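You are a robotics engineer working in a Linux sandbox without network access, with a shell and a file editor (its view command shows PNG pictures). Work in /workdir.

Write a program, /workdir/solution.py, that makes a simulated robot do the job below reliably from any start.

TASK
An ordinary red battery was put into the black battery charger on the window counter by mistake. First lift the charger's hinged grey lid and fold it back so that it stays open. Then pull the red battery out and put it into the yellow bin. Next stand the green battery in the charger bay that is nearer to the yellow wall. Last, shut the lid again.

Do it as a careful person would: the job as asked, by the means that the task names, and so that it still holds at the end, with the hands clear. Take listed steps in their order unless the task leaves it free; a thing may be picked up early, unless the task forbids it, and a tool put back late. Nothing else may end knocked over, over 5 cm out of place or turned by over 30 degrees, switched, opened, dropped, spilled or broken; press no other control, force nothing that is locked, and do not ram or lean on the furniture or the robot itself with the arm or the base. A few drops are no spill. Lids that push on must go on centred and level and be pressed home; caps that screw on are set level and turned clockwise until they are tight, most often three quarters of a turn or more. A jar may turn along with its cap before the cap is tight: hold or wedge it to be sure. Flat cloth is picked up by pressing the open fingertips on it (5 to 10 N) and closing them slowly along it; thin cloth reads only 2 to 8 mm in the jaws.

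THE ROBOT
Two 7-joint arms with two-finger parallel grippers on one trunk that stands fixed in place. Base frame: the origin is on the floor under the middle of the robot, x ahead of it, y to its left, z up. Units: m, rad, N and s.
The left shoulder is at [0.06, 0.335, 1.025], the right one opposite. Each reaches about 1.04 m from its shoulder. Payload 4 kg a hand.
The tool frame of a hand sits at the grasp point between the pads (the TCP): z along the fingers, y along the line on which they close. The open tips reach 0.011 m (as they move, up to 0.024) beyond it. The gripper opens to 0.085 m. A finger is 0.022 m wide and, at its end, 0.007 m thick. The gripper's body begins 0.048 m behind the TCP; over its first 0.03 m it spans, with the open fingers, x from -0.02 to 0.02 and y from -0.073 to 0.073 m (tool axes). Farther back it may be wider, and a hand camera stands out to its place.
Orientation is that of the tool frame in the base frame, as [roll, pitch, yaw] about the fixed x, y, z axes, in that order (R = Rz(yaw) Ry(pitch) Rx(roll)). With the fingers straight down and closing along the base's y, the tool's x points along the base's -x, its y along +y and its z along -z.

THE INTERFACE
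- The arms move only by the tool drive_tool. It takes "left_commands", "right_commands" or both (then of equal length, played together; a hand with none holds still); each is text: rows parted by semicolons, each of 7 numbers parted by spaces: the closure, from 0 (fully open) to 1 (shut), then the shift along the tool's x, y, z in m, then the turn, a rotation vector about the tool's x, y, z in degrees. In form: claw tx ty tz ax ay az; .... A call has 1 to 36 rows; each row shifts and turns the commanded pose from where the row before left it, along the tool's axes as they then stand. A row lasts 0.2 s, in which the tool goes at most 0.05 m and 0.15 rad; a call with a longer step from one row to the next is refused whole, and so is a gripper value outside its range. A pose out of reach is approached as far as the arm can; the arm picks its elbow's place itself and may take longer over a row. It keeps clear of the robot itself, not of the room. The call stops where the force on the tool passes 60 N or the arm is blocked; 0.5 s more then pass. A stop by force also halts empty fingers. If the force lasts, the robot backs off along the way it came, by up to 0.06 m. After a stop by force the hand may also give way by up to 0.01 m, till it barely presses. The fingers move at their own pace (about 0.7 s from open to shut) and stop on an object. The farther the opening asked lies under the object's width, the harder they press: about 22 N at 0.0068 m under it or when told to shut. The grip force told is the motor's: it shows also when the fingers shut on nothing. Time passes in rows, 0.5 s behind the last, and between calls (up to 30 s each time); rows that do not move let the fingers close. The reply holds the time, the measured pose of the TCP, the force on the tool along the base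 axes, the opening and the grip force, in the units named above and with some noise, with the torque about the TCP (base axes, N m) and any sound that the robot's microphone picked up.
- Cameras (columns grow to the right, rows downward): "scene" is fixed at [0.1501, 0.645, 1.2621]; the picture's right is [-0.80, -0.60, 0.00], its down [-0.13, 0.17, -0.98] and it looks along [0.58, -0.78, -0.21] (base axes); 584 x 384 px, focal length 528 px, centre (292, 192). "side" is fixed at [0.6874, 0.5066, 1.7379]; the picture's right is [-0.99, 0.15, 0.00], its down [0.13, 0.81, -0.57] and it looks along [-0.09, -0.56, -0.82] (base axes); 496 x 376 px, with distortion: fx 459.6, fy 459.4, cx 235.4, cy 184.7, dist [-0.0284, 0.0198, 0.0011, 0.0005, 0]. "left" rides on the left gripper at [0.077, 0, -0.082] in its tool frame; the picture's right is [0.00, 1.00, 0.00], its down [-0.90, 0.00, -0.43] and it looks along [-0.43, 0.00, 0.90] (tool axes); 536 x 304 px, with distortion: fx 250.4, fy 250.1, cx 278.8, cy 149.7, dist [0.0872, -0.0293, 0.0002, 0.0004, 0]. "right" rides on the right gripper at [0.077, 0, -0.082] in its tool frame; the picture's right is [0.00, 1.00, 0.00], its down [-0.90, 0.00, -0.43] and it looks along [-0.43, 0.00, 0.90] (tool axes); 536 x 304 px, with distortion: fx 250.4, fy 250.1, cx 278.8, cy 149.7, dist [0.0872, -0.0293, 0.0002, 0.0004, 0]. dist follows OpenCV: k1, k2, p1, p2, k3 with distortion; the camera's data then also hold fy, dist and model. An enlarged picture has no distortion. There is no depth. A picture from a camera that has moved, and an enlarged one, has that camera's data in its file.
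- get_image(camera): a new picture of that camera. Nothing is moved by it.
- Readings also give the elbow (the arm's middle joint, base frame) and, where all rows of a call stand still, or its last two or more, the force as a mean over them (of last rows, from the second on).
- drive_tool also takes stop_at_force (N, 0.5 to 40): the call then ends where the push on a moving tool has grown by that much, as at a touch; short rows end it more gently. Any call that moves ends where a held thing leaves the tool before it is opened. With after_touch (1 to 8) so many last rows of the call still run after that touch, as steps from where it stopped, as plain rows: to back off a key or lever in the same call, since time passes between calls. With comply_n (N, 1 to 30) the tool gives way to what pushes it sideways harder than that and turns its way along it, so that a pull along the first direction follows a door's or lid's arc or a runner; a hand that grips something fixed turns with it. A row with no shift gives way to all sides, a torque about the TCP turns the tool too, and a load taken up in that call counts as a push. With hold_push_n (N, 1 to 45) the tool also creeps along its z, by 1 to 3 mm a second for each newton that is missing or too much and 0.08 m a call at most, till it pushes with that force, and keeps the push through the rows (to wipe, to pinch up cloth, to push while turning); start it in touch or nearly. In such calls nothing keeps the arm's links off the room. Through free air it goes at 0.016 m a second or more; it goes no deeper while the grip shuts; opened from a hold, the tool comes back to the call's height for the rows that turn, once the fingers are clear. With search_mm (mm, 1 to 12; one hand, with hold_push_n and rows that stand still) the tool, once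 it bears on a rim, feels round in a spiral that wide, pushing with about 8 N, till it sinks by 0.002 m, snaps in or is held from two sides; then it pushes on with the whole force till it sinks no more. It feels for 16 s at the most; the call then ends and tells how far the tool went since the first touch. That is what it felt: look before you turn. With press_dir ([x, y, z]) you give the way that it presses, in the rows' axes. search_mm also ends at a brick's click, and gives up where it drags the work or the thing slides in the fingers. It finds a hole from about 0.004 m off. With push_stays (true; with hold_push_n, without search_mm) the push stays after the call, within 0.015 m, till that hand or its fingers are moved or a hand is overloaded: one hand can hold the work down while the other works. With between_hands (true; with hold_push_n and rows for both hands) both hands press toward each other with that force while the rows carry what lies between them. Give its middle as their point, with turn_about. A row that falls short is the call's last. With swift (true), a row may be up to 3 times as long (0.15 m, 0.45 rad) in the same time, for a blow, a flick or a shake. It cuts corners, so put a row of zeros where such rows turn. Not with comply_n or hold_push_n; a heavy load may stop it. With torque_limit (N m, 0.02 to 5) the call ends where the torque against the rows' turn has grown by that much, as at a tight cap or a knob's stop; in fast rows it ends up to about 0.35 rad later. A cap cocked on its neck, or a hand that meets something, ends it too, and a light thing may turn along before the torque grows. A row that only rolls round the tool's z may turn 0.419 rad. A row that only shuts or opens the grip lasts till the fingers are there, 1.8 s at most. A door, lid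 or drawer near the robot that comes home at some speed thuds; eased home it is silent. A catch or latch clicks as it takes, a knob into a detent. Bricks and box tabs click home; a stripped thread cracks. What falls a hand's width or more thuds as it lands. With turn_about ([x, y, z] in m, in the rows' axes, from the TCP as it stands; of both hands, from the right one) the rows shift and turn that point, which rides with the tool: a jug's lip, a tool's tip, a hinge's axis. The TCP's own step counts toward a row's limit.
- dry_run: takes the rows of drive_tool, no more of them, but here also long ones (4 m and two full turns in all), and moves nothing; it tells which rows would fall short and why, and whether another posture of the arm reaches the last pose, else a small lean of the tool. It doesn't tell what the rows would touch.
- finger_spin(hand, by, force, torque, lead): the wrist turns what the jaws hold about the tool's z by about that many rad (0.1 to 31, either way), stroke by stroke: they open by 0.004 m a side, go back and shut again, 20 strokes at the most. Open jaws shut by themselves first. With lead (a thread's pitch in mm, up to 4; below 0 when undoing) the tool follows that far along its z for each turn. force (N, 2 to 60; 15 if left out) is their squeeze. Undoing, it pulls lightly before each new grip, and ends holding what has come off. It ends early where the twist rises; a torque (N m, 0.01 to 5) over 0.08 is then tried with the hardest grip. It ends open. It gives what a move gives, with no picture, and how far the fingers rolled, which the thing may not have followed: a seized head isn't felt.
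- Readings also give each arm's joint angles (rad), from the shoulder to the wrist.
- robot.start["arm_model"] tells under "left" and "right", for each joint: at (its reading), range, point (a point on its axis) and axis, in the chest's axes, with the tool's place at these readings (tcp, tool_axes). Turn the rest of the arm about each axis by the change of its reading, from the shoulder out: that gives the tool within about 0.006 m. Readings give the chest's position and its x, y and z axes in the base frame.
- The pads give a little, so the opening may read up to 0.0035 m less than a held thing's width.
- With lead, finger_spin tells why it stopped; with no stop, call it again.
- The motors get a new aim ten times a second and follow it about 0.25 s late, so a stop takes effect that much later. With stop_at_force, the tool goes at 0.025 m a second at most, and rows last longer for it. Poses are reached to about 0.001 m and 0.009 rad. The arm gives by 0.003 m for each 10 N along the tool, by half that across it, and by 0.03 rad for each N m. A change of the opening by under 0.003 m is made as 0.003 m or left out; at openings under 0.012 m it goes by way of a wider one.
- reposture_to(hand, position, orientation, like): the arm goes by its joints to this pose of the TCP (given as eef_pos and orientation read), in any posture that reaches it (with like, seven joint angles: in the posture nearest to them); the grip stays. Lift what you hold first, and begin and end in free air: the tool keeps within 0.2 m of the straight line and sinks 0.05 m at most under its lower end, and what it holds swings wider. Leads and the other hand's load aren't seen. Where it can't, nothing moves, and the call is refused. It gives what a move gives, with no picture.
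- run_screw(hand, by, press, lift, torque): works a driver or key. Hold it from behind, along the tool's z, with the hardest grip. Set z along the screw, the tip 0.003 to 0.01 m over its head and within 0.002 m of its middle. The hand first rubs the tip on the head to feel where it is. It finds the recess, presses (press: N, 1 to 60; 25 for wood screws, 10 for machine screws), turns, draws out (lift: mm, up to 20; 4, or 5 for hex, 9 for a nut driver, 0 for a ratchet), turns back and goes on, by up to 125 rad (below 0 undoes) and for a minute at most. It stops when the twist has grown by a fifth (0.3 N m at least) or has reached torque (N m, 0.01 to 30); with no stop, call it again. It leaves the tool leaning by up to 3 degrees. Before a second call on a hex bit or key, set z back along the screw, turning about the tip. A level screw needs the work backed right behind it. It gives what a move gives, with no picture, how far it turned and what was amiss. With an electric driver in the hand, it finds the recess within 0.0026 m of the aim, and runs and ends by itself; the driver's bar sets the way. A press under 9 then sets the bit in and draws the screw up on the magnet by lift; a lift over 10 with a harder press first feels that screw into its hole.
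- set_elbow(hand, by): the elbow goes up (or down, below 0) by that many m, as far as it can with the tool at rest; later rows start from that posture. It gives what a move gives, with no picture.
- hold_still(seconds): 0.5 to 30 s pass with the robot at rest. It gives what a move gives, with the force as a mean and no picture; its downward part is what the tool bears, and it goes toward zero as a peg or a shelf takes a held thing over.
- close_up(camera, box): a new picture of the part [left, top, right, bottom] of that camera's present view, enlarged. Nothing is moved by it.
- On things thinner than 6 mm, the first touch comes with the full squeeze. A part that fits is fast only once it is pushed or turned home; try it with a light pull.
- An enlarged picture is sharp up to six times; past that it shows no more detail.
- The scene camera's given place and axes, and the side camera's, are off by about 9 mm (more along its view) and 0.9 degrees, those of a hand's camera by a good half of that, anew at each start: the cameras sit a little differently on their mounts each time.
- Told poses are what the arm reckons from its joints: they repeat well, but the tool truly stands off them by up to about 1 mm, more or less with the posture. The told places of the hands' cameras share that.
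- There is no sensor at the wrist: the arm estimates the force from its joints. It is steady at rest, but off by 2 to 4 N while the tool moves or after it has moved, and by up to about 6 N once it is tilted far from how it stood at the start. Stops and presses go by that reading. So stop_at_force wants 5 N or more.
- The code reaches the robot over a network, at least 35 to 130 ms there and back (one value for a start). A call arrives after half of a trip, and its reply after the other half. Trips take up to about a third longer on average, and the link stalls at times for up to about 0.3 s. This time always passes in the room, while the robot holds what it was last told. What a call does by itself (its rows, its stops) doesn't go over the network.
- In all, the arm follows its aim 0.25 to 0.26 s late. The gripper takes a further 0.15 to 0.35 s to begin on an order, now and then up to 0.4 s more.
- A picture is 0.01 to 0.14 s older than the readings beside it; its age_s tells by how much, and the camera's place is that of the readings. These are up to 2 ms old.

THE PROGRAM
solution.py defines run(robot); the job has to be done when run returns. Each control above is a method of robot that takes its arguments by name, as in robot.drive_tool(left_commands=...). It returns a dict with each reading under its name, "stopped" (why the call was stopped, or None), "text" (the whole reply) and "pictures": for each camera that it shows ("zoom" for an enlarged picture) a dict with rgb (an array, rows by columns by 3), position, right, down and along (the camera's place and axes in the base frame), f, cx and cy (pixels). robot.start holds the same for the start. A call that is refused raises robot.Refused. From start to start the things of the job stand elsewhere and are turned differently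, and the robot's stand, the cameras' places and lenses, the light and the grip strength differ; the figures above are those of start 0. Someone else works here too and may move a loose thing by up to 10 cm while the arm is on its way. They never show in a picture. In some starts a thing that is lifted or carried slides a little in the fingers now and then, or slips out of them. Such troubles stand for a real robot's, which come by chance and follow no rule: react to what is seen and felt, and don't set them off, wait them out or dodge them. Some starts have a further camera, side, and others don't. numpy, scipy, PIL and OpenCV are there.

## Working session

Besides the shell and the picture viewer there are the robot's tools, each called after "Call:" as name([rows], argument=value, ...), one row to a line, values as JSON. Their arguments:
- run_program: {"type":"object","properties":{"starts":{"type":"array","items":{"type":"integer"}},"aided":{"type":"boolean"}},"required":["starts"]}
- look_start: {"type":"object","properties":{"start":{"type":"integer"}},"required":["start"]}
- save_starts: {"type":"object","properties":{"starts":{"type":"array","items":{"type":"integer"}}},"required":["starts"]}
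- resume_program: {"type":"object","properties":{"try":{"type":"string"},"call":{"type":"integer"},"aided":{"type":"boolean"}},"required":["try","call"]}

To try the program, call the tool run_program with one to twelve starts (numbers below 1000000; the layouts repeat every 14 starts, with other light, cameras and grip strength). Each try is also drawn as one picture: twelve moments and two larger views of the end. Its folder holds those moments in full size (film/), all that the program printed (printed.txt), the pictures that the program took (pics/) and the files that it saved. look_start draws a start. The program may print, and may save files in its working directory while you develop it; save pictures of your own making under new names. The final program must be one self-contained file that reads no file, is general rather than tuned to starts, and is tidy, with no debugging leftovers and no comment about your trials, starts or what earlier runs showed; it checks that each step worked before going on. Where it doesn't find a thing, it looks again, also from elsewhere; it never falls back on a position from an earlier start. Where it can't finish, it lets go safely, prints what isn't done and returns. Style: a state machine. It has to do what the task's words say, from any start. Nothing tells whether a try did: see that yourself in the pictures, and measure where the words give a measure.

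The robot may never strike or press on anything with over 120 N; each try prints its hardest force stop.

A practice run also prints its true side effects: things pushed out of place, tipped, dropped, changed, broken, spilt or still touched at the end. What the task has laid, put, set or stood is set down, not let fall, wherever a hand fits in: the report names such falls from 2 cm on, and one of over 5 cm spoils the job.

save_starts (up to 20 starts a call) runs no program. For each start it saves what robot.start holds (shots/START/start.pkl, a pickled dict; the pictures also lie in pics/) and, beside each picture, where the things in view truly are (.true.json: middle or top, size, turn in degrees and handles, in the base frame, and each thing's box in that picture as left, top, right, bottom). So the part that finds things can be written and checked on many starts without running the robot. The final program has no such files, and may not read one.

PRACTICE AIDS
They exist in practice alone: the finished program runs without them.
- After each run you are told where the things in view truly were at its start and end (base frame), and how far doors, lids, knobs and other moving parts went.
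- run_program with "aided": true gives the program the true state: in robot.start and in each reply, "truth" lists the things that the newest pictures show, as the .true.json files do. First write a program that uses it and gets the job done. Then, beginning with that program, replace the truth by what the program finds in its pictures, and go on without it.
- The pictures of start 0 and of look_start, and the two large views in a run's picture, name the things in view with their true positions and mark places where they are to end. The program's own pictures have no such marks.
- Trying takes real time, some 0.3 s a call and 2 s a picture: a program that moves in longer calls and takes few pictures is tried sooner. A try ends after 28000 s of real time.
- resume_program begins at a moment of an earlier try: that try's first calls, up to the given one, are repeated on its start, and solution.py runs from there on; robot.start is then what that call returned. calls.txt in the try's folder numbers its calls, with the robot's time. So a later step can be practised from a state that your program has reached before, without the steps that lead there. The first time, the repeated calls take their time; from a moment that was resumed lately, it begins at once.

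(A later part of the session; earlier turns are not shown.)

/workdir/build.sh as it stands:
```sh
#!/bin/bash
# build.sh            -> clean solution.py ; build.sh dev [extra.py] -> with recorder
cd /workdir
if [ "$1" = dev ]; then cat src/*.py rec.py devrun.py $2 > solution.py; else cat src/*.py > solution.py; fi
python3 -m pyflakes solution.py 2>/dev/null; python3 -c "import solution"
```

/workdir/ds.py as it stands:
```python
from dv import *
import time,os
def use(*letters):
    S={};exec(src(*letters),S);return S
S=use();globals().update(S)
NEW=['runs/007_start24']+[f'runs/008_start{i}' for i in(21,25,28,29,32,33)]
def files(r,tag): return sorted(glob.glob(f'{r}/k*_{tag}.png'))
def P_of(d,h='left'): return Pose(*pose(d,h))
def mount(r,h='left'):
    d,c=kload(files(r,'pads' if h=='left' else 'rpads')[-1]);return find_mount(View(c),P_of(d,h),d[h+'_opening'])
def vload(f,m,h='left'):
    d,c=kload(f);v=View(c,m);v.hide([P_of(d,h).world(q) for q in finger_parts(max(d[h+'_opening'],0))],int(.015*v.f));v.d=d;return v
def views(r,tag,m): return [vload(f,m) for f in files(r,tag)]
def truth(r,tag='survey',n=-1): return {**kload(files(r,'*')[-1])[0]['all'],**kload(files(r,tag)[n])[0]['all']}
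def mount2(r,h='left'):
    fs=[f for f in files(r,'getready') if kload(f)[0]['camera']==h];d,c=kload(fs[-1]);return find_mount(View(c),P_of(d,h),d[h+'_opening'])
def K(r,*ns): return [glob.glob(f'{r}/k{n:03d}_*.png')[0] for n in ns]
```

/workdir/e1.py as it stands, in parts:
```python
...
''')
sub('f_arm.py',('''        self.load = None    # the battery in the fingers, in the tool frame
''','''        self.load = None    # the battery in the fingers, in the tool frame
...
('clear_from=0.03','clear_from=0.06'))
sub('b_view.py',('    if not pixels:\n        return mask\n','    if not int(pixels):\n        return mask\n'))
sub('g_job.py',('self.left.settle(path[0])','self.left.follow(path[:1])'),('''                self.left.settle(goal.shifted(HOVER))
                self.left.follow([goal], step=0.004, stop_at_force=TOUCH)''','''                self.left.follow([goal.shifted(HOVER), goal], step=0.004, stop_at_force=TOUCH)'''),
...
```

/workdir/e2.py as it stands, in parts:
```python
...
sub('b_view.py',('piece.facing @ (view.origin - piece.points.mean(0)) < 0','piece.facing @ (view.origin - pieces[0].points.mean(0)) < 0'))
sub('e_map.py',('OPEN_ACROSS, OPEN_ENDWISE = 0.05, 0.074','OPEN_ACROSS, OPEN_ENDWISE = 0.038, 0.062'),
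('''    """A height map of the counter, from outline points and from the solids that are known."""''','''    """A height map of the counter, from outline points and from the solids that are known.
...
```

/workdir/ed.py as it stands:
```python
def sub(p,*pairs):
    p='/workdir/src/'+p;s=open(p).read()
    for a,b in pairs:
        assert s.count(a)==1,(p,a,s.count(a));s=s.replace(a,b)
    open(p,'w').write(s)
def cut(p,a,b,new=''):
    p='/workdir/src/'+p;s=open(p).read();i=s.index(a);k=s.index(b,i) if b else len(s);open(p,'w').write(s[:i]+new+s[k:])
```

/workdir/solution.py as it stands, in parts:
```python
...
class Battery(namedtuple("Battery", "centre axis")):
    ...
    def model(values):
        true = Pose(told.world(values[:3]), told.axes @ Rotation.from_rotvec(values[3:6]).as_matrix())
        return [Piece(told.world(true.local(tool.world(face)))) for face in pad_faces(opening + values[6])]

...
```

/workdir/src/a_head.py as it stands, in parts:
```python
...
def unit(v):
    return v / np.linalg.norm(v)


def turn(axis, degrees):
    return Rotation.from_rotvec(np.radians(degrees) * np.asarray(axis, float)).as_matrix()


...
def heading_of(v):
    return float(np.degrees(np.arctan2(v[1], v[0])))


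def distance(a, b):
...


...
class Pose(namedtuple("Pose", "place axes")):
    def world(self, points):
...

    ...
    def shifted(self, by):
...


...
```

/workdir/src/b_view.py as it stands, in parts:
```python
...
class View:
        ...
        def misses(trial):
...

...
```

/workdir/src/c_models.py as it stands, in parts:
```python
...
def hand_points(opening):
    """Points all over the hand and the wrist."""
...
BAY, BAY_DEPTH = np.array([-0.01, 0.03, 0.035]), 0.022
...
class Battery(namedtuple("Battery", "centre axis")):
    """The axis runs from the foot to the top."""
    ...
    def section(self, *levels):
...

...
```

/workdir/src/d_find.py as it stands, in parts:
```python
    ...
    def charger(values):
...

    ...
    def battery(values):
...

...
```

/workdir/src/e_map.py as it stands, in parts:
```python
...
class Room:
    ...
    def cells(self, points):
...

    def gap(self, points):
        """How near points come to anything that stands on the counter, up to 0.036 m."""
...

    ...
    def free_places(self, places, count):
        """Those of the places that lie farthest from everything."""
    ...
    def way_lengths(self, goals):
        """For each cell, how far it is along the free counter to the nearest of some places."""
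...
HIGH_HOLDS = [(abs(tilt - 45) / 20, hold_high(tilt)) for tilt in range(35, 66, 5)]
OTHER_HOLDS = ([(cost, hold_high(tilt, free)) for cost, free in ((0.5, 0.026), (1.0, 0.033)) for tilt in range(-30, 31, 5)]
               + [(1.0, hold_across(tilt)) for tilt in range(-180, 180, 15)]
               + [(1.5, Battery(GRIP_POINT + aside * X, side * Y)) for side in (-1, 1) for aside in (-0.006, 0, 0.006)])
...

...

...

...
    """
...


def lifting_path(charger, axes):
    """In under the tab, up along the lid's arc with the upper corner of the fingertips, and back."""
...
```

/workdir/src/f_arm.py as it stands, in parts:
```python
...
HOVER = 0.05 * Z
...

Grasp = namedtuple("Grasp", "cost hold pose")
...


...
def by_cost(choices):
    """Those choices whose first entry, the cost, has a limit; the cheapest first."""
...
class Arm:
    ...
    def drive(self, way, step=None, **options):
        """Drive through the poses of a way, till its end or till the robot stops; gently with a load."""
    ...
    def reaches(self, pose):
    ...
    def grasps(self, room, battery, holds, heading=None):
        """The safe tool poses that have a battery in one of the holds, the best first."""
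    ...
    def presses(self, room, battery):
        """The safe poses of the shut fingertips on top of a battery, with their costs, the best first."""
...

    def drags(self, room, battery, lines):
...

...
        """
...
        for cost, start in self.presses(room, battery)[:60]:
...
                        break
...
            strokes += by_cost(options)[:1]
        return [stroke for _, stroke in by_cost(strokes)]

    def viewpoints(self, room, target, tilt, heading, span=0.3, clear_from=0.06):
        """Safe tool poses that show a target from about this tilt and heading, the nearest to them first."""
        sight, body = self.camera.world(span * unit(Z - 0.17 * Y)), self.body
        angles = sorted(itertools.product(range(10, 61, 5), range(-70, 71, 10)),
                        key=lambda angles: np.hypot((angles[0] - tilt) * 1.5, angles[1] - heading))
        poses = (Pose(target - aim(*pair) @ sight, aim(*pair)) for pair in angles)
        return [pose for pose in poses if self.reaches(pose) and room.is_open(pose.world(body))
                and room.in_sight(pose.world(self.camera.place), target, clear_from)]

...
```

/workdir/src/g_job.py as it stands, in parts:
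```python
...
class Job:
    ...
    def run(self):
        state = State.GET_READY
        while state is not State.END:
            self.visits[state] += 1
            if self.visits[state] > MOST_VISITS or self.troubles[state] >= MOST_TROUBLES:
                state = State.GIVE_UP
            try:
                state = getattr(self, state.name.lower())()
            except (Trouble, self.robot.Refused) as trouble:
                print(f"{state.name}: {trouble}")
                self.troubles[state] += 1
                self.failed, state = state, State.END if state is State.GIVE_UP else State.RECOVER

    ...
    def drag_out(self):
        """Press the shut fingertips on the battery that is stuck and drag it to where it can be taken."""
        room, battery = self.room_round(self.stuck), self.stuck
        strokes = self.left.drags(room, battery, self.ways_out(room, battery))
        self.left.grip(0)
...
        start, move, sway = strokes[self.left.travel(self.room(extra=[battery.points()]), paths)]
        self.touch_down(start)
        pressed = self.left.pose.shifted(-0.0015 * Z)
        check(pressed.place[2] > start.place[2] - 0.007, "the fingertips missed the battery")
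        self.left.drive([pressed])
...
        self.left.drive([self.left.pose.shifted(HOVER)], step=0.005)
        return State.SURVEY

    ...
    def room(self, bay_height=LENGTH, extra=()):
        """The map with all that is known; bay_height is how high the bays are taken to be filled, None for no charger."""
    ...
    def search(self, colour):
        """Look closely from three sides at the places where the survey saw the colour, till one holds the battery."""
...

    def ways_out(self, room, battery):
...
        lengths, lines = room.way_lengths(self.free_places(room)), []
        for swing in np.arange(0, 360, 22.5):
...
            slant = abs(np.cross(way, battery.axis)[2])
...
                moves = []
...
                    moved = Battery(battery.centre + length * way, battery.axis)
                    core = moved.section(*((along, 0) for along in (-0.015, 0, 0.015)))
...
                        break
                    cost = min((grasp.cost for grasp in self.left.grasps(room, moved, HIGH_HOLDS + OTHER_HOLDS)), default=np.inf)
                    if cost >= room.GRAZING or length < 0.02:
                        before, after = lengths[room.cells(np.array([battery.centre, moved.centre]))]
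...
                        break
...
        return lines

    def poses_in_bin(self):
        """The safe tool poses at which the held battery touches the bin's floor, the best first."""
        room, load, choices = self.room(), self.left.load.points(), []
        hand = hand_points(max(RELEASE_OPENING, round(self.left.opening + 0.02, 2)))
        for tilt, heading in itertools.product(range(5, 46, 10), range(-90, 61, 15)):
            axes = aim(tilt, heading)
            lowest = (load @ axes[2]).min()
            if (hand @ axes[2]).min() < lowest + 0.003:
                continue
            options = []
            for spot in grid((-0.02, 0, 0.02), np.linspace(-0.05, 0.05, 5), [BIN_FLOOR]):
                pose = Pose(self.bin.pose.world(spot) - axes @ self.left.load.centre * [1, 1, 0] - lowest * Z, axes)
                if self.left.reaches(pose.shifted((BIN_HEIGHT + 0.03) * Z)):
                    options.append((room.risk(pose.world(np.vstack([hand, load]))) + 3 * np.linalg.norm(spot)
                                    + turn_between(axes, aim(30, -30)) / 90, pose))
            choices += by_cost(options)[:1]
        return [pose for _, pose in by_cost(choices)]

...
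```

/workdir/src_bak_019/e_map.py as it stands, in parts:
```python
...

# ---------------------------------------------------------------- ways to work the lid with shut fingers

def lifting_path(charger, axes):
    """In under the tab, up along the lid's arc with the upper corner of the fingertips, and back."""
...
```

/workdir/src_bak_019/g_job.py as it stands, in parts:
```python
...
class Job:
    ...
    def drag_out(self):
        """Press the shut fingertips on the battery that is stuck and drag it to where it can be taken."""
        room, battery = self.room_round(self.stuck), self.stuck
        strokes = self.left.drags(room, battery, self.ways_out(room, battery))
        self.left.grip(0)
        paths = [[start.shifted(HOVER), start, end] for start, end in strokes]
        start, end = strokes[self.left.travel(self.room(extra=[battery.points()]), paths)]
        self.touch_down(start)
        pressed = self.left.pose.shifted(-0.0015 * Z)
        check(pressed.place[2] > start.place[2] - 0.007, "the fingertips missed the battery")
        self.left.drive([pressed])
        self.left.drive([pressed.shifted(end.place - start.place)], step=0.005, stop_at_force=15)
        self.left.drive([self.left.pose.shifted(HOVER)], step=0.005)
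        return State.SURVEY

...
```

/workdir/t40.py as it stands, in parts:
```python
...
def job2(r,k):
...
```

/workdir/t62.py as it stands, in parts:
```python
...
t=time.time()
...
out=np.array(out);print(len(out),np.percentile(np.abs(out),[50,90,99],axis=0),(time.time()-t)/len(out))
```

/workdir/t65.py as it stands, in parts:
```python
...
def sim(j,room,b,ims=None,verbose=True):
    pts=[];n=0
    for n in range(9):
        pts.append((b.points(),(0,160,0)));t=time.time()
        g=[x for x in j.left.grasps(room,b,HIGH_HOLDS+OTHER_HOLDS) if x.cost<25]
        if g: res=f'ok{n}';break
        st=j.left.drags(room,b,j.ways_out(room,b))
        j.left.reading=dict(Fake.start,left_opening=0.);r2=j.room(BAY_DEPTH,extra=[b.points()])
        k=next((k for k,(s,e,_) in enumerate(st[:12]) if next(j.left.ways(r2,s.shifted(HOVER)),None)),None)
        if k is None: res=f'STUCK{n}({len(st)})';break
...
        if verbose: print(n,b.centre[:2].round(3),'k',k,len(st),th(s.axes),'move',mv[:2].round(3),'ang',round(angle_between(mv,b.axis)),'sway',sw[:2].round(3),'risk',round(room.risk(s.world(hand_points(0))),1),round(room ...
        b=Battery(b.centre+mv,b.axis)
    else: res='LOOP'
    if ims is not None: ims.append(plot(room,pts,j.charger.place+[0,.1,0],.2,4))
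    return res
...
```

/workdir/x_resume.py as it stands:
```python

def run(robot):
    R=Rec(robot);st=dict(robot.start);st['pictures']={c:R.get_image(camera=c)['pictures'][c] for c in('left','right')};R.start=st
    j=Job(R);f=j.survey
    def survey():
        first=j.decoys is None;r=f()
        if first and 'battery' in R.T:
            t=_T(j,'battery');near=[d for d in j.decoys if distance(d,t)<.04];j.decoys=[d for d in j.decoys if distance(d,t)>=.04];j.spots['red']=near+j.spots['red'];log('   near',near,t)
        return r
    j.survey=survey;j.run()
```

```bash
cd /workdir && grep -hE "RESULT|^!!" runs/023_start4/log.txt | cut -c1-170 | head -30
```

```text
RESULT 50 0 0 0 toward got 6.2 axial -0.5 h -2 touch -2.8 [-0.4, 0.1, 4.5] [-1.1, -1.3, 1.4] False
RESULT 50 0 0 0 toward got 6.6 axial -0.9 h -3 touch -2.8 [-0.3, -1.0, 3.6] [-0.6, -1.3, 1.2] False
RESULT 50 0 0 0.004 toward got 47.0 axial -2.1 h -3 touch -2.9 [-1.5, -0.7, 3.5] [-1.0, -1.6, 6.8] False
RESULT 50 0 0 0.004 away got 46.4 axial -2.6 h -3 touch -2.7 [0.7, 1.0, 4.2] [-1.2, -1.5, 6.0] False
RESULT 50 0 0 0.008 toward got 48.2 axial -0.4 h -4 touch -2.7 [-1.1, 0.6, 3.3] [-0.8, -2.7, 6.3] False
RESULT 50 0 0 0.008 away got 23.8 axial -3.0 h -4 touch -2.7 [-0.9, 0.1, 4.1] [1.6, 0.0, 1.6] False
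RESULT 55 0 90 0 away got 27.5 axial -0.5 h -3 touch -9.2 [-1.5, -0.7, 3.5] [-0.2, 0.9, -0.1] False
RESULT 55 0 90 0 toward got 48.3 axial 0.5 h -4 touch -8.4 [0.6, -0.1, 5.3] [1.5, 0.2, 6.0] False
RESULT 55 0 90 0.006 away got 20.0 axial -3.7 h -4 touch -9.4 [0.4, -0.4, 2.0] [0.4, 0.8, 1.4] False
RESULT 55 0 90 0.006 away got 15.4 axial -13.6 h -4 touch -8.0 [1.4, -1.1, 4.7] [-0.9, -2.0, 4.2] False
RESULT 50 0 45 0.006 away got 48.0 axial -3.0 h -5 touch -4.2 [-0.2, -1.2, 3.6] [1.7, -2.8, 5.5] False
RESULT 50 0 45 0.006 toward got 49.6 axial -1.5 h -5 touch -3.9 [0.7, -2.7, 4.1] [0.9, -1.1, 3.8] False
RESULT 25 -60 0 0.008 away got 46.7 axial 0.8 h -6 touch -2.9 [2.0, -0.2, 5.2] [2.0, -3.7, 4.7] False
RESULT 25 -60 0 0.008 toward got 48.3 axial -1.5 h -6 touch -2.8 [0.7, -1.8, 3.1] [2.3, -2.7, 3.6] False
RESULT 15 0 0 0.008 away got 45.8 axial 0.1 h -6 touch -2.7 [-0.3, 0.3, 4.0] [0.7, -0.7, 5.0] False
RESULT 15 0 0 0.008 toward got 3.2 axial -0.2 h -6 touch -2.8 [-1.6, -0.7, 3.1] [0.5, -0.8, 1.3] False
RESULT 60 -30 0 0.005 toward got 49.5 axial -1.3 h -5 touch -2.8 [1.1, 0.0, 4.7] [0.1, 0.2, 4.7] False
RESULT 60 -30 0 0.005 away got 49.3 axial -1.2 h -7 touch -2.8 [0.7, 0.3, 5.2] [-0.4, -3.4, 4.9] False
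```

```bash
cd /workdir && python3 - <<'EOF'
from ed import *
cut('f_arm.py','    def drags(','    def viewpoints','''    def drags(self, room, battery, lines):
        """The safe strokes that drag a battery along one of the lines, the best first.

        A line is a sway and a row of ever longer moves with their costs.
        """
        strokes = []
        for cost, start in self.presses(room, battery)[:60]:
            hand, options = start.world(hand_points(0)), []
            for sway, moves in lines:
                risk = room.risk(hand + sway)
                for toll, move in moves:
                    risk = max(risk, *(room.risk(hand + shift) if self.reaches(start.shifted(shift + HOVER)) else np.inf
                                       for shift in (move, move + sway)))
                    if np.isinf(risk):
                        break
                    options.append((cost + toll + risk, Stroke(start, move, sway)))
            strokes += by_cost(options)[:1]
        return [stroke for _, stroke in by_cost(strokes)]

''')
sub('f_arm.py',('Grasp = namedtuple("Grasp", "cost hold pose")\n','Grasp = namedtuple("Grasp", "cost hold pose")\nStroke = namedtuple("Stroke", "start move sway")\n'))
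sub('e_map.py',('''# ---------------------------------------------------------------- ways to work the lid with shut fingers

''','''# ---------------------------------------------------------------- ways to work with shut fingers

def dragging_path(start, move, sway):
    """A stroke on top of a battery.

    Dragged crosswise, a lying one rolls out from under the fingertips, but not while it slides lengthwise.
    So with a sway, the crosswise part of the move goes in small steps, each in the middle of a rub by that much.
    """
    if not sway.any():
        return [start.shifted(move)]
    along = (move @ unit(sway)) * unit(sway)
    rubs = int(np.ceil(distance(move, along) / 0.004))
    return [start.shifted((along * (rub + 0.5) + (move - along) * (rub + (share > 0.5))) / rubs + sway * abs(rub % 2 - share))
            for rub in range(rubs) for share in (0, 0.2, 0.8, 1)] + [start.shifted(move)]


'''))
cut('g_job.py','    def ways_out(','    def poses_in_bin','''    def ways_out(self, room, battery):
        """Lines of free moves along the counter, with costs: best to a clear grasp, else at least nearer to the open."""
        lengths, lines = room.way_lengths(self.free_places(room)), []
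        for swing in np.arange(0, 360, 22.5):
            way = turn(Z, heading_of(battery.axis) + swing) @ X
            slant = abs(np.cross(way, battery.axis)[2])
            for sway in np.outer((-0.024, 0.024) if slant > 0.4 else [0], battery.axis * [1, 1, 0]):
                moves = []
                for length in np.arange(0.015, 0.25, 0.015):
                    moved = Battery(battery.centre + length * way, battery.axis)
                    core = moved.section(*((along, 0) for along in (-0.015, 0, 0.015)))
                    if room.gap(np.vstack([core, core + sway])) < 0.008 or moved.centre[0] < self.bin.place[0]:
                        break
                    cost = min((grasp.cost for grasp in self.left.grasps(room, moved, HIGH_HOLDS + OTHER_HOLDS)), default=np.inf)
                    if cost >= room.GRAZING or length < 0.02:
                        before, after = lengths[room.cells(np.array([battery.centre, moved.centre]))]
                        cost = 80 - 400 * min(before - after, 0.1) if after < before else np.inf
                    moves.append((cost + (60 + 30 * slant) * length, length * way))
                    if cost < 3:
                        break
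                lines.append((sway, moves))
        return lines

''')
sub('g_job.py',('''        paths = [[start.shifted(HOVER), start, end] for start, end in strokes]
        start, end = strokes''','''        paths = [[start.shifted(HOVER), start, start.shifted(move)] for start, move, _ in strokes]
        start, move, sway = strokes'''),
('self.left.drive([pressed.shifted(end.place - start.place)], step=0.005, stop_at_force=15)','self.left.drive(dragging_path(pressed, move, sway), step=0.005, stop_at_force=15)'))
s=open('t65.py').read()
s=s.replace("for k,(s,e) in enumerate","for k,(s,e,_) in enumerate").replace("s,e=st[k];mv=e.place-s.place","s,mv,sw=st[k];e=s.shifted(mv)").replace("'risk',round","'sway',sw[:2].round(3),'risk',round")
open('t65.py','w').write(s)
EOF
./build.sh dev x_resume.py && timeout 550 python3 t65.py 2>&1 | head -30; python3 - <<'EOF'
from ds import *
for p in dragging_path(Pose(np.zeros(3),np.eye(3)),np.array([-.011,.006,0]),np.array([0,-.024,0])): print((p.place[:2]*1000).round(1),end=' ')
EOF
```

```text
0 [0.988 0.186] k 0 5 (65, -40, 0.9) move [-0.002  0.015] ang 22 sway [0. 0.] risk 9.6 41.7 3.3 s
1 [0.986 0.201] k 0 26 (60, -30, 0.9) move [-0.187  0.055] ang 90 sway [0.007 0.023] risk 9.6 68.8 4.4 s
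ok2
0 [0.994 0.271] k 0 59 (50, 0, 0.2) move [-0.006 -0.014] ang 158 sway [0. 0.] risk 5.6 8.3 4.6 s
1 [0.988 0.257] k 0 59 (50, 0, 0.0) move [-0.105  0.   ] ang 90 sway [-0.    -0.024] risk 4.6 2.7 5.8 s
2 [0.883 0.257] k 0 60 (40, 0, 0.3) move [-0.09  0.  ] ang 90 sway [-0.    -0.024] risk 0.2 0.7 7.2 s
ok3
[0. 1.] [ 0.  -3.8] [ -3.7 -18.2] [ -3.7 -23. ] [ -3.7 -21. ] [ -3.7 -16.2] [-7.3 -1.8] [-7.3  3. ] [-7.3  5. ] [-7.3  0.2] [-11.  -14.2] [-11. -19.] [-11.   6.] 
```

```bash
cd /workdir && python3 - <<'EOF'
from ed import *
sub('f_arm.py',('options.append((cost + toll + risk, Stroke(start, move, sway)))','options.append((cost + toll + risk * (1 if risk < room.GRAZING else 4), Stroke(start, move, sway)))'))
EOF
./build.sh dev x_resume.py && timeout 550 python3 t65.py 2>&1 | head -30
```

```text
0 [0.988 0.186] k 0 5 (65, -40, 0.8) move [-0.002  0.015] ang 22 sway [0. 0.] risk 13.3 38.8 3.3 s
1 [0.986 0.201] k 0 26 (60, -30, 0.8) move [-0.003  0.03 ] ang 22 sway [0. 0.] risk 13.3 41.1 4.3 s
2 [0.983 0.231] k 0 60 (50, -10, 0.2) move [-0.028 -0.035] ang 158 sway [0. 0.] risk 5.9 3.3 6.5 s
3 [0.955 0.196] k 0 49 (50, -10, 0.2) move [-0.003  0.03 ] ang 22 sway [0. 0.] risk 3.3 4.4 5.0 s
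4 [0.952 0.225] k 0 60 (50, 0, 0.2) move [-0.119 -0.013] ang 113 sway [0.007 0.023] risk 2.1 1.3 7.4 s
5 [0.832 0.212] k 0 60 (25, 20, 0.3) move [-0.035  0.028] ang 67 sway [0.007 0.023] risk 1.4 0.0 4.6 s
ok6
0 [0.994 0.271] k 0 59 (50, 0, 0.2) move [-0.006 -0.014] ang 158 sway [0. 0.] risk 5.6 8.3 4.9 s
1 [0.988 0.257] k 0 59 (50, 0, 0.0) move [-0.105  0.   ] ang 90 sway [-0.    -0.024] risk 4.6 2.7 6.6 s
2 [0.883 0.257] k 0 60 (40, 0, 0.3) move [-0.09  0.  ] ang 90 sway [-0.    -0.024] risk 0.2 0.7 8.5 s
ok3
```

Call:
resume_program(try="020_start130", call=80, aided=true)

```text
start 130: the program ran to its end; ended at 1028 s after 681 calls; force stops 0; side effects: none; picture: runs/024_start130/film.png
truly, at the start (base frame, m): battery charger lid middle [0.853, 0.12, 0.973], turned to -0.0 degrees (shut 0.0, open 100.0); battery middle [0.838, 0.15, 0.94], turned 0.0 degrees; parts bin middle [0.584, -0.139, 0.925], turned 9.0 degrees; rechargeable battery middle [0.649, 0.126, 0.905], turned 46.0 degrees; battery charger first bay top [0.838, 0.15, 0.915], turned -90.0 degrees; light bulb middle [0.618, 0.26, 0.945], turned -90.0 degrees; light bulb middle [0.618, 0.35, 0.945], turned -90.0 degrees; hard disk middle [0.598, -0.4, 0.965], turned -90.0 degrees
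truly, at the end (base frame, m): battery charger lid middle [0.853, 0.12, 0.973], turned to -0.0 degrees (shut 0.0, open 100.0); battery middle [0.579, -0.137, 0.897], turned 89.0 degrees; parts bin middle [0.582, -0.139, 0.925], turned 10.0 degrees; rechargeable battery middle [0.839, 0.151, 0.94], turned 36.0 degrees; light bulb middle [0.618, 0.26, 0.945], turned -90.0 degrees; hard disk middle [0.598, -0.4, 0.965], turned -90.0 degrees; bulb rack middle [0.618, 0.35, 0.897], turned -90.0 degrees; disk stand middle [0.598, -0.4, 0.911], turned -90.0 degrees; cable pack middle [0.418, 0.734, 1.343], turned 0.0 degrees
truly, parts that move: battery charger lid turns from 0 (shut) to 100 (open) degrees: -0 at the start, -0 to 99.4 on the way, -0 at the end; bulb tester test switch turns from -28 (shut) to 28 (open) degrees: -28 at the start, -28 to -28 on the way, -28 at the end; camera head turns from -90 (shut) to 90 (open) degrees: -0 at the start, -0 to -0 on the way, -0 at the end; camera recorder left key slides from 0 (shut) to 3 (open) mm: -0 at the start, -0 to -0 on the way, -0 at the end; window counter first drawer slides from 0 (shut) to 335 (open) mm: 0 at the start, 0 to 0 on the way, 0 at the end; window counter second drawer slides from 0 (shut) to 335 (open) mm: 0 at the start, 0 to 0 on the way, 0 at the end; camera recorder right key slides from 0 (shut) to 3 (open) mm: -0 at the start, -0 to -0 on the way, -0 at the end; camera recorder record key slides from 0 (shut) to 3 (open) mm: -0 at the start, -0 to -0 on the way, -0 at the end
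BIN_RED: the battery slipped out of the fingers
Done: the red battery is in the bin, the green one in the charger, and the lid is shut.
```

```bash
cd /workdir && sed -i 's/if "'"'"'stop_at_force'"'"': 15" in l: drag=(p-prev,m\[3\].split(.., .)\[2\],m\[2\])/&/' t52.py; grep -nE "battery red \(|^== (drag|bin_red|take_green)|!! (take|bin|drag)|left the tool|   bin " runs/024_start130/log.txt | sed -E 's/array//g; s/[()]//g; s/  +/ /g; s/ q\[.*//' | cut -c1-130 | head -40; echo; awk '/== drag_out/{c++} /dragout l/{print c, $0}' runs/024_start130/log.txt | sed -E 's/ o0.*e\[[^]]*\]//' | cut -c1-130 | head -50
```

```text
81: battery red [0.9884, 0.1866, 0.893 ], [0.27, 0.96, 0. ] [0.4, 1.6, 0. ], 90
83:== drag_out
188: battery red [0.988 , 0.1951, 0.893 ], [ 0.3 , 0.95, -0. ] [-1. , 0.1, 0. ], 90
190:== drag_out
295: battery red [0.9726, 0.1971, 0.893 ], [ 0.22, 0.98, -0. ] [-0.4, 0.1, 0. ], 90
297:== drag_out
403: battery red [0.9293, 0.1916, 0.893 ], [0.21, 0.98, 0. ] [ 0.3, -0.4, 0. ], 90
405:== drag_out
510: battery red [0.9229, 0.2126, 0.893 ], [ 0.21, 0.98, -0. ] [-1.1, -0.4, 0. ], 90
512:== drag_out
622: battery red [0.7912, 0.2409, 0.893 ], [ 0.19, 0.98, -0. ] [-0.8, -0.1, 0. ], 90
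639:== bin_red
642:822.7 binred l [ 0.6461 -0.0433 1.0319] t15 h-0 F[1.0, 1.4, -1.0] o0.0 g33.5
644:!! bin_red the battery slipped out of the fingers
741: battery red [ 0.6673, -0.0302, 0.893 ], [-0.98, -0.22, 0. ] [ 0.3, -0.2, 0. ], 90
758:== bin_red
762: bin [ 0.5802 -0.1374 0.88 ] 9.6 moved 3.2 [-1.8 1.6]
776:== take_green

1 171.0 dragout l [0.8588 0.2321 1.0929] t35 h-19 F[-0.1, 1.8, -2.1]   
1 175.3 dragout l [0.9794 0.2107 0.9781] t65 h-40 F[1.4, 3.1, -2.2]   
1 177.9 dragout l [0.9793 0.2113 0.9396] t65 h-40 F[1.2, 5.0, -0.6]  {'stop_at_force': 6.0} 
1 181.3 dragout l [0.9791 0.2104 0.9254] t66 h-40 F[-1.2, 3.8, 4.0]  {'stop_at_force': 6.0} 
1 182.1 dragout l [0.9792 0.2104 0.9254] t66 h-40 F[-0.6, 3.3, 2.6]   
1 183.5 dragout l [0.9763 0.2231 0.9239] t65 h-40 F[0.1, 1.3, 2.1]  {'stop_at_force': 15} 
1 186.5 dragout l [0.9765 0.2237 0.9726] t65 h-40 F[1.8, 3.5, -4.1]   
2 285.2 dragout l [0.8599 0.299  1.0458] t50 h-40 F[-0.4, 2.9, -0.8]   
2 290.1 dragout l [0.9796 0.2065 0.9803] t55 h-30 F[-0.3, 4.1, -2.3]   
2 292.6 dragout l [0.9791 0.2069 0.9416] t55 h-30 F[1.3, 4.3, -1.3]  {'stop_at_force': 6.0} 
2 296.0 dragout l [0.9794 0.206  0.9261] t55 h-30 F[0.2, 4.7, 4.2]  {'stop_at_force': 6.0} 
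2 296.8 dragout l [0.9791 0.2061 0.9261] t55 h-30 F[2.1, 5.0, 2.5]   
2 302.4 dragout l [0.9655 0.2112 0.9261] t55 h-29 F[2.1, 6.1, 2.7]  {'stop_at_force': 15} 
2 305.1 dragout l [0.9658 0.2106 0.9741] t55 h-30 F[0.6, 2.5, -1.9]   
3 408.6 dragout l [0.8415 0.299  1.0458] t50 h-40 F[1.2, 5.9, 0.1]   
3 413.9 dragout l [0.9696 0.2149 0.9765] t50 h-30 F[0.7, 4.4, -1.5]   
3 416.5 dragout l [0.9698 0.2159 0.9379] t50 h-30 F[0.0, 3.3, 0.0]  {'stop_at_force': 6.0} 
3 419.9 dragout l [0.9695 0.2165 0.9249] t50 h-30 F[-0.8, 4.2, 3.4]  {'stop_at_force': 6.0} 
3 420.7 dragout l [0.9695 0.2165 0.9249] t50 h-30 F[-0.6, 3.6, 1.6]   
3 428.5 dragout l [0.9451 0.2152 0.9248] t50 h-30 F[1.5, 4.6, 2.9]  {'stop_at_force': 15} 
3 436.1 dragout l [0.925  0.2112 0.9247] t50 h-29 F[3.4, 5.4, 2.9]  {'stop_at_force': 15} 
3 439.6 dragout l [0.9248 0.21   0.9705] t50 h-30 F[0.5, 3.4, -0.3]   
4 538.7 dragout l [0.799  0.3011 1.0455] t50 h-40 F[-0.6, 4.5, -1.0]   
4 545.8 dragout l [0.9223 0.2095 0.9788] t40 h-20 F[1.0, 3.1, -1.3]   
4 548.4 dragout l [0.9224 0.2089 0.9414] t40 h-20 F[-1.1, 2.3, 0.4]  {'stop_at_force': 6.0} 
4 551.8 dragout l [0.922  0.2091 0.9263] t40 h-20 F[-2.3, 2.8, 5.6]  {'stop_at_force': 6.0} 
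4 552.6 dragout l [0.9219 0.2091 0.9263] t40 h-20 F[-1.7, 2.9, 3.7]   
4 557.8 dragout l [0.9139 0.225  0.9261] t40 h-20 F[0.8, 7.7, 2.9]  {'stop_at_force': 15} 
4 560.6 dragout l [0.9134 0.2245 0.975 ] t40 h-20 F[0.4, 3.3, -2.3]   
5 659.6 dragout l [0.8028 0.3033 1.0585] t45 h-40 F[0.0, 3.1, -1.7]   
5 664.6 dragout l [0.9158 0.22   0.9807] t40 h-10 F[0.0, 2.2, -0.3]   
5 667.2 dragout l [0.9161 0.2186 0.9427] t40 h-10 F[-1.6, 3.1, 1.3]  {'stop_at_force': 6.0} 
5 670.6 dragout l [0.9171 0.2192 0.9276] t40 h-10 F[-0.2, 2.7, 6.8]  {'stop_at_force': 6.0} 
5 671.4 dragout l [0.9171 0.2192 0.9276] t40 h-10 F[0.1, 2.7, 5.0]   
5 679.1 dragout l [0.8944 0.2251 0.9279] t40 h-9 F[0.2, 4.7, 2.7]  {'stop_at_force': 15} 
5 686.9 dragout l [0.8715 0.2282 0.928 ] t40 h-10 F[-0.2, 2.0, 4.8]  {'stop_at_force': 15} 
5 694.7 dragout l [0.8481 0.2338 0.9279] t40 h-10 F[1.3, 2.4, 4.4]  {'stop_at_force': 15} 
5 702.5 dragout l [0.8247 0.241  0.9278] t40 h-10 F[1.9, 4.6, 4.0]  {'stop_at_force': 15} 
5 710.2 dragout l [0.801  0.2418 0.9278] t40 h-10 F[-0.4, 1.9, 2.4]  {'stop_at_force': 15} 
5 715.8 dragout l [0.7855 0.2486 0.9276] t40 h-9 F[1.5, 5.7, 3.6]  {'stop_at_force': 15} 
5 718.6 dragout l [0.7853 0.2482 0.9748] t40 h-10 F[0.3, 2.3, -1.1]   
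```

```bash
cd /workdir && cp -r src src_bak_024 && cat > t66.py <<'EOF'
from t65 import *
import sys
rng=np.random.default_rng(1)
for r in sys.argv[1:]:
    j=job2(r,1);j.charger=j.charger._replace(lid=99.);cx,cy,_=j.charger.place;j.left.leftmost=max(.385,cy+.33);room=j.room(BAY_DEPTH);out=[]
    cases=[((j.back_wall-cx-.016,y),90) for y in(-.16,-.1,0,.08,.12,.16)]+[((x,y),h) for x,y in((.1,.12),(.05,.125),(0,.125),(.05,-.1),(-.02,-.1),(-.075,0),(-.075,.22)) for h in(90,20)]
    for (x,y),h in cases:
        b=Battery(np.array([cx+x,cy+y,.893]),turn(Z,h+rng.uniform(-10,10))@X)
        if room.gap(b.section((-.02,0),(0,0),(.02,0)))<.008: continue
        out.append(f'({x:.2f},{y:.2f},{h}):{sim(j,room,b,None,False)}')
    print(r[5:],round(cx,2),*out,flush=True)
EOF
(python3 t66.py runs/020_start112 runs/020_start119 > o0.txt 2>&1 &  python3 t66.py runs/020_start122 runs/020_start132 > o1.txt 2>&1; wait); cat o0.txt o1.txt | head -20
```

```text
020_start112 0.9 (0.14,-0.16,90):STUCK0(0) (0.14,-0.10,90):STUCK0(0) (0.14,0.00,90):STUCK0(0) (0.14,0.08,90):STUCK0(0) (0.14,0.12,90):ok3 (0.14,0.16,90):ok2 (0.10,0.12,90):STUCK5(0) (0.10,0.12,20):ok3 (0.05,0.12,90):ok1 (0.05,0.12,20):ok2 (0.00,0.12,90):STUCK5(0) (0.00,0.12,20):ok3 (0.05,-0.10,90):ok1 (0.05,-0.10,20):ok2 (-0.02,-0.10,90):ok1 (-0.02,-0.10,20):ok1 (-0.07,0.00,90):ok0
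020_start119 0.85 (0.14,-0.16,90):ok1 (0.14,0.08,90):ok3 (0.14,0.12,90):ok2 (0.14,0.16,90):ok3 (0.10,0.12,90):ok2 (0.10,0.12,20):ok1 (0.05,0.12,90):ok1 (0.05,0.12,20):ok1 (0.00,0.12,90):ok0 (0.00,0.12,20):ok1 (0.05,-0.10,90):ok1 (0.05,-0.10,20):ok1 (-0.02,-0.10,90):ok1 (-0.02,-0.10,20):ok1 (-0.07,0.00,90):ok0
020_start122 0.9 (0.14,-0.16,90):STUCK0(0) (0.14,-0.10,90):STUCK0(0) (0.14,0.00,90):STUCK0(0) (0.14,0.08,90):STUCK0(0) (0.14,0.12,90):ok4 (0.14,0.16,90):ok2 (0.10,0.12,90):ok2 (0.10,0.12,20):ok1 (0.05,0.12,90):ok2 (0.05,0.12,20):ok0 (0.00,0.12,90):ok1 (0.00,0.12,20):ok1 (0.05,-0.10,90):ok1 (0.05,-0.10,20):ok2 (-0.02,-0.10,90):ok1 (-0.02,-0.10,20):ok1 (-0.07,0.00,90):ok0
020_start132 0.85 (0.14,-0.16,90):STUCK0(0) (0.14,-0.10,90):STUCK0(0) (0.14,0.08,90):ok1 (0.14,0.12,90):ok2 (0.10,0.12,90):ok1 (0.10,0.12,20):ok1 (0.05,0.12,90):ok1 (0.05,0.12,20):ok1 (0.00,0.12,90):ok1 (0.00,0.12,20):ok0 (0.05,-0.10,90):ok2 (0.05,-0.10,20):ok2 (-0.02,-0.10,90):ok2 (-0.02,-0.10,20):ok1 (-0.07,0.00,90):ok0
```

```bash
cd /workdir && python3 - <<'EOF'
from ed import *
sub('g_job.py',('except (Trouble, self.robot.Refused) as trouble:','except (Trouble, self.robot.Refused, ValueError, cv2.error) as trouble:'))
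EOF
./build.sh && python3 - <<'EOF'
import ast,re
s=open('solution.py').read();t=ast.parse(s)
names=set()
for n in ast.walk(t):
    if isinstance(n,(ast.FunctionDef,ast.ClassDef)): names.add(n.name)
for n in t.body:
    if isinstance(n,ast.Assign):
        for x in ast.walk(n.targets[0]):
            if isinstance(x,ast.Name): names.add(x.id)
for n in ast.walk(t):
    if isinstance(n,ast.Attribute) and isinstance(n.ctx,ast.Store): names.add(n.attr)
print('once:',[n for n in sorted(names) if len(re.findall(r'\b'+n+r'\b',s))<2])
print('lines',s.count('\n'),'longest',max(map(len,s.split('\n'))),'over130',sum(len(l)>130 for l in s.split('\n')))
print([l.strip()[:90] for l in s.split('\n') if re.search(r'open\(|truth|pickle|trial|\bstart \d|earlier run|debug|TODO|log\(',l) and 'is_open' not in l and 'np.log' not in l])
print(re.findall(r'\n{4,}',s).__len__(),'runs of 3+ blank lines')
EOF
grep -n "#" solution.py | grep -v -- "-----" | cut -c1-170; awk 'length>125{print FILENAME": "FNR": "length}' solution.py
```

```text
once: ['bin_red', 'drag_out', 'get_ready', 'give_up', 'open_lid', 'recover', 'shut_lid', 'stand_green', 'take_green', 'take_red']
lines 1764 longest 130 over130 0
['def misses(trial):', 'moved = model(trial)']
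1 runs of 3+ blank lines
165:# A convex piece of a model.  step tells how the picture changes on leaving its outline:
166:# 1 brighter, -1 darker, 0 anyhow.  hidden_by lists the other pieces that blot the outline out.
167:# With facing, the outline shows only from that side.
336:COUNTER_HEIGHT = 0.88     # as built; the survey corrects it if the charger clearly stands higher or lower
338:# The charger's frame lies on the counter under its middle, x toward its back; the lid's lies on the hinge.
350:SLEEVE = (-0.0212, 0.0104)  # the coloured stretch, from the battery's middle toward its top
841:    GRAZING = 25.0      # the least cost of a hand that may touch something
917:# Holds with their costs: those that reach into a bay, and the others.
993:REACH, MOST_BEND = 0.72, 112    # from the shoulder to the wrist, and at the wrist
1034:        self.leftmost = 0.385   # a wrist farther to the left may take the elbow to the wall and what hangs there
1036:        self.load = None    # the battery in the fingers, in the tool frame
1037:        self.miss = np.zeros(3)     # from the measured pose to the commanded one, from which rows count
1063:    # Moving
1102:    # Planning
1247:    # Seeing
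1294:DETOUR = 10.0       # the cost of a hold that means setting the battery aside and taking it again
1295:MOST_VISITS, MOST_TROUBLES = 24, 7      # in any one state
1309:        self.clutter = self.felt = np.zeros((0, 3))     # points on what was seen to stand in the way, and on what was felt
1312:        self.held = None    # the colour of the battery in the left hand
1313:        self.stuck = None   # a battery that lies where the hand cannot get at it
1339:    # The states
1516:    # What stands where
1610:    # Handling
solution.py: 557: 130
solution.py: 882: 126
solution.py: 961: 126
solution.py: 1120: 129
solution.py: 1208: 129
solution.py: 1215: 128
solution.py: 1506: 126
solution.py: 1663: 129
```

```bash
cd /workdir && python3 - <<'EOF'
from ed import *
s=open('src/b_view.py').read().rstrip('\n')+'\n';open('src/b_view.py','w').write(s)
sub('b_view.py',('def misses(trial):','def misses(candidate):'),('moved = model(trial)','moved = model(candidate)'))
sub('g_job.py',('''        self.clutter = self.felt = np.zeros((0, 3))     # points on what was seen to stand in the way, and on what was felt
''','''        self.clutter = self.felt = np.zeros((0, 3))     # points on what was seen to be in the way, and on what was felt
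'''))
EOF
./build.sh && python3 -c "
import re;s=open('/workdir/solution.py').read();print(len(re.findall(r'\n{4,}',s)),s.count('\n'))" && md5sum solution.py && cp solution.py solution_v1.py.txt
```

```text
0 1762
e44768b9a8bb44d2848e93839ca6af17  solution.py
```

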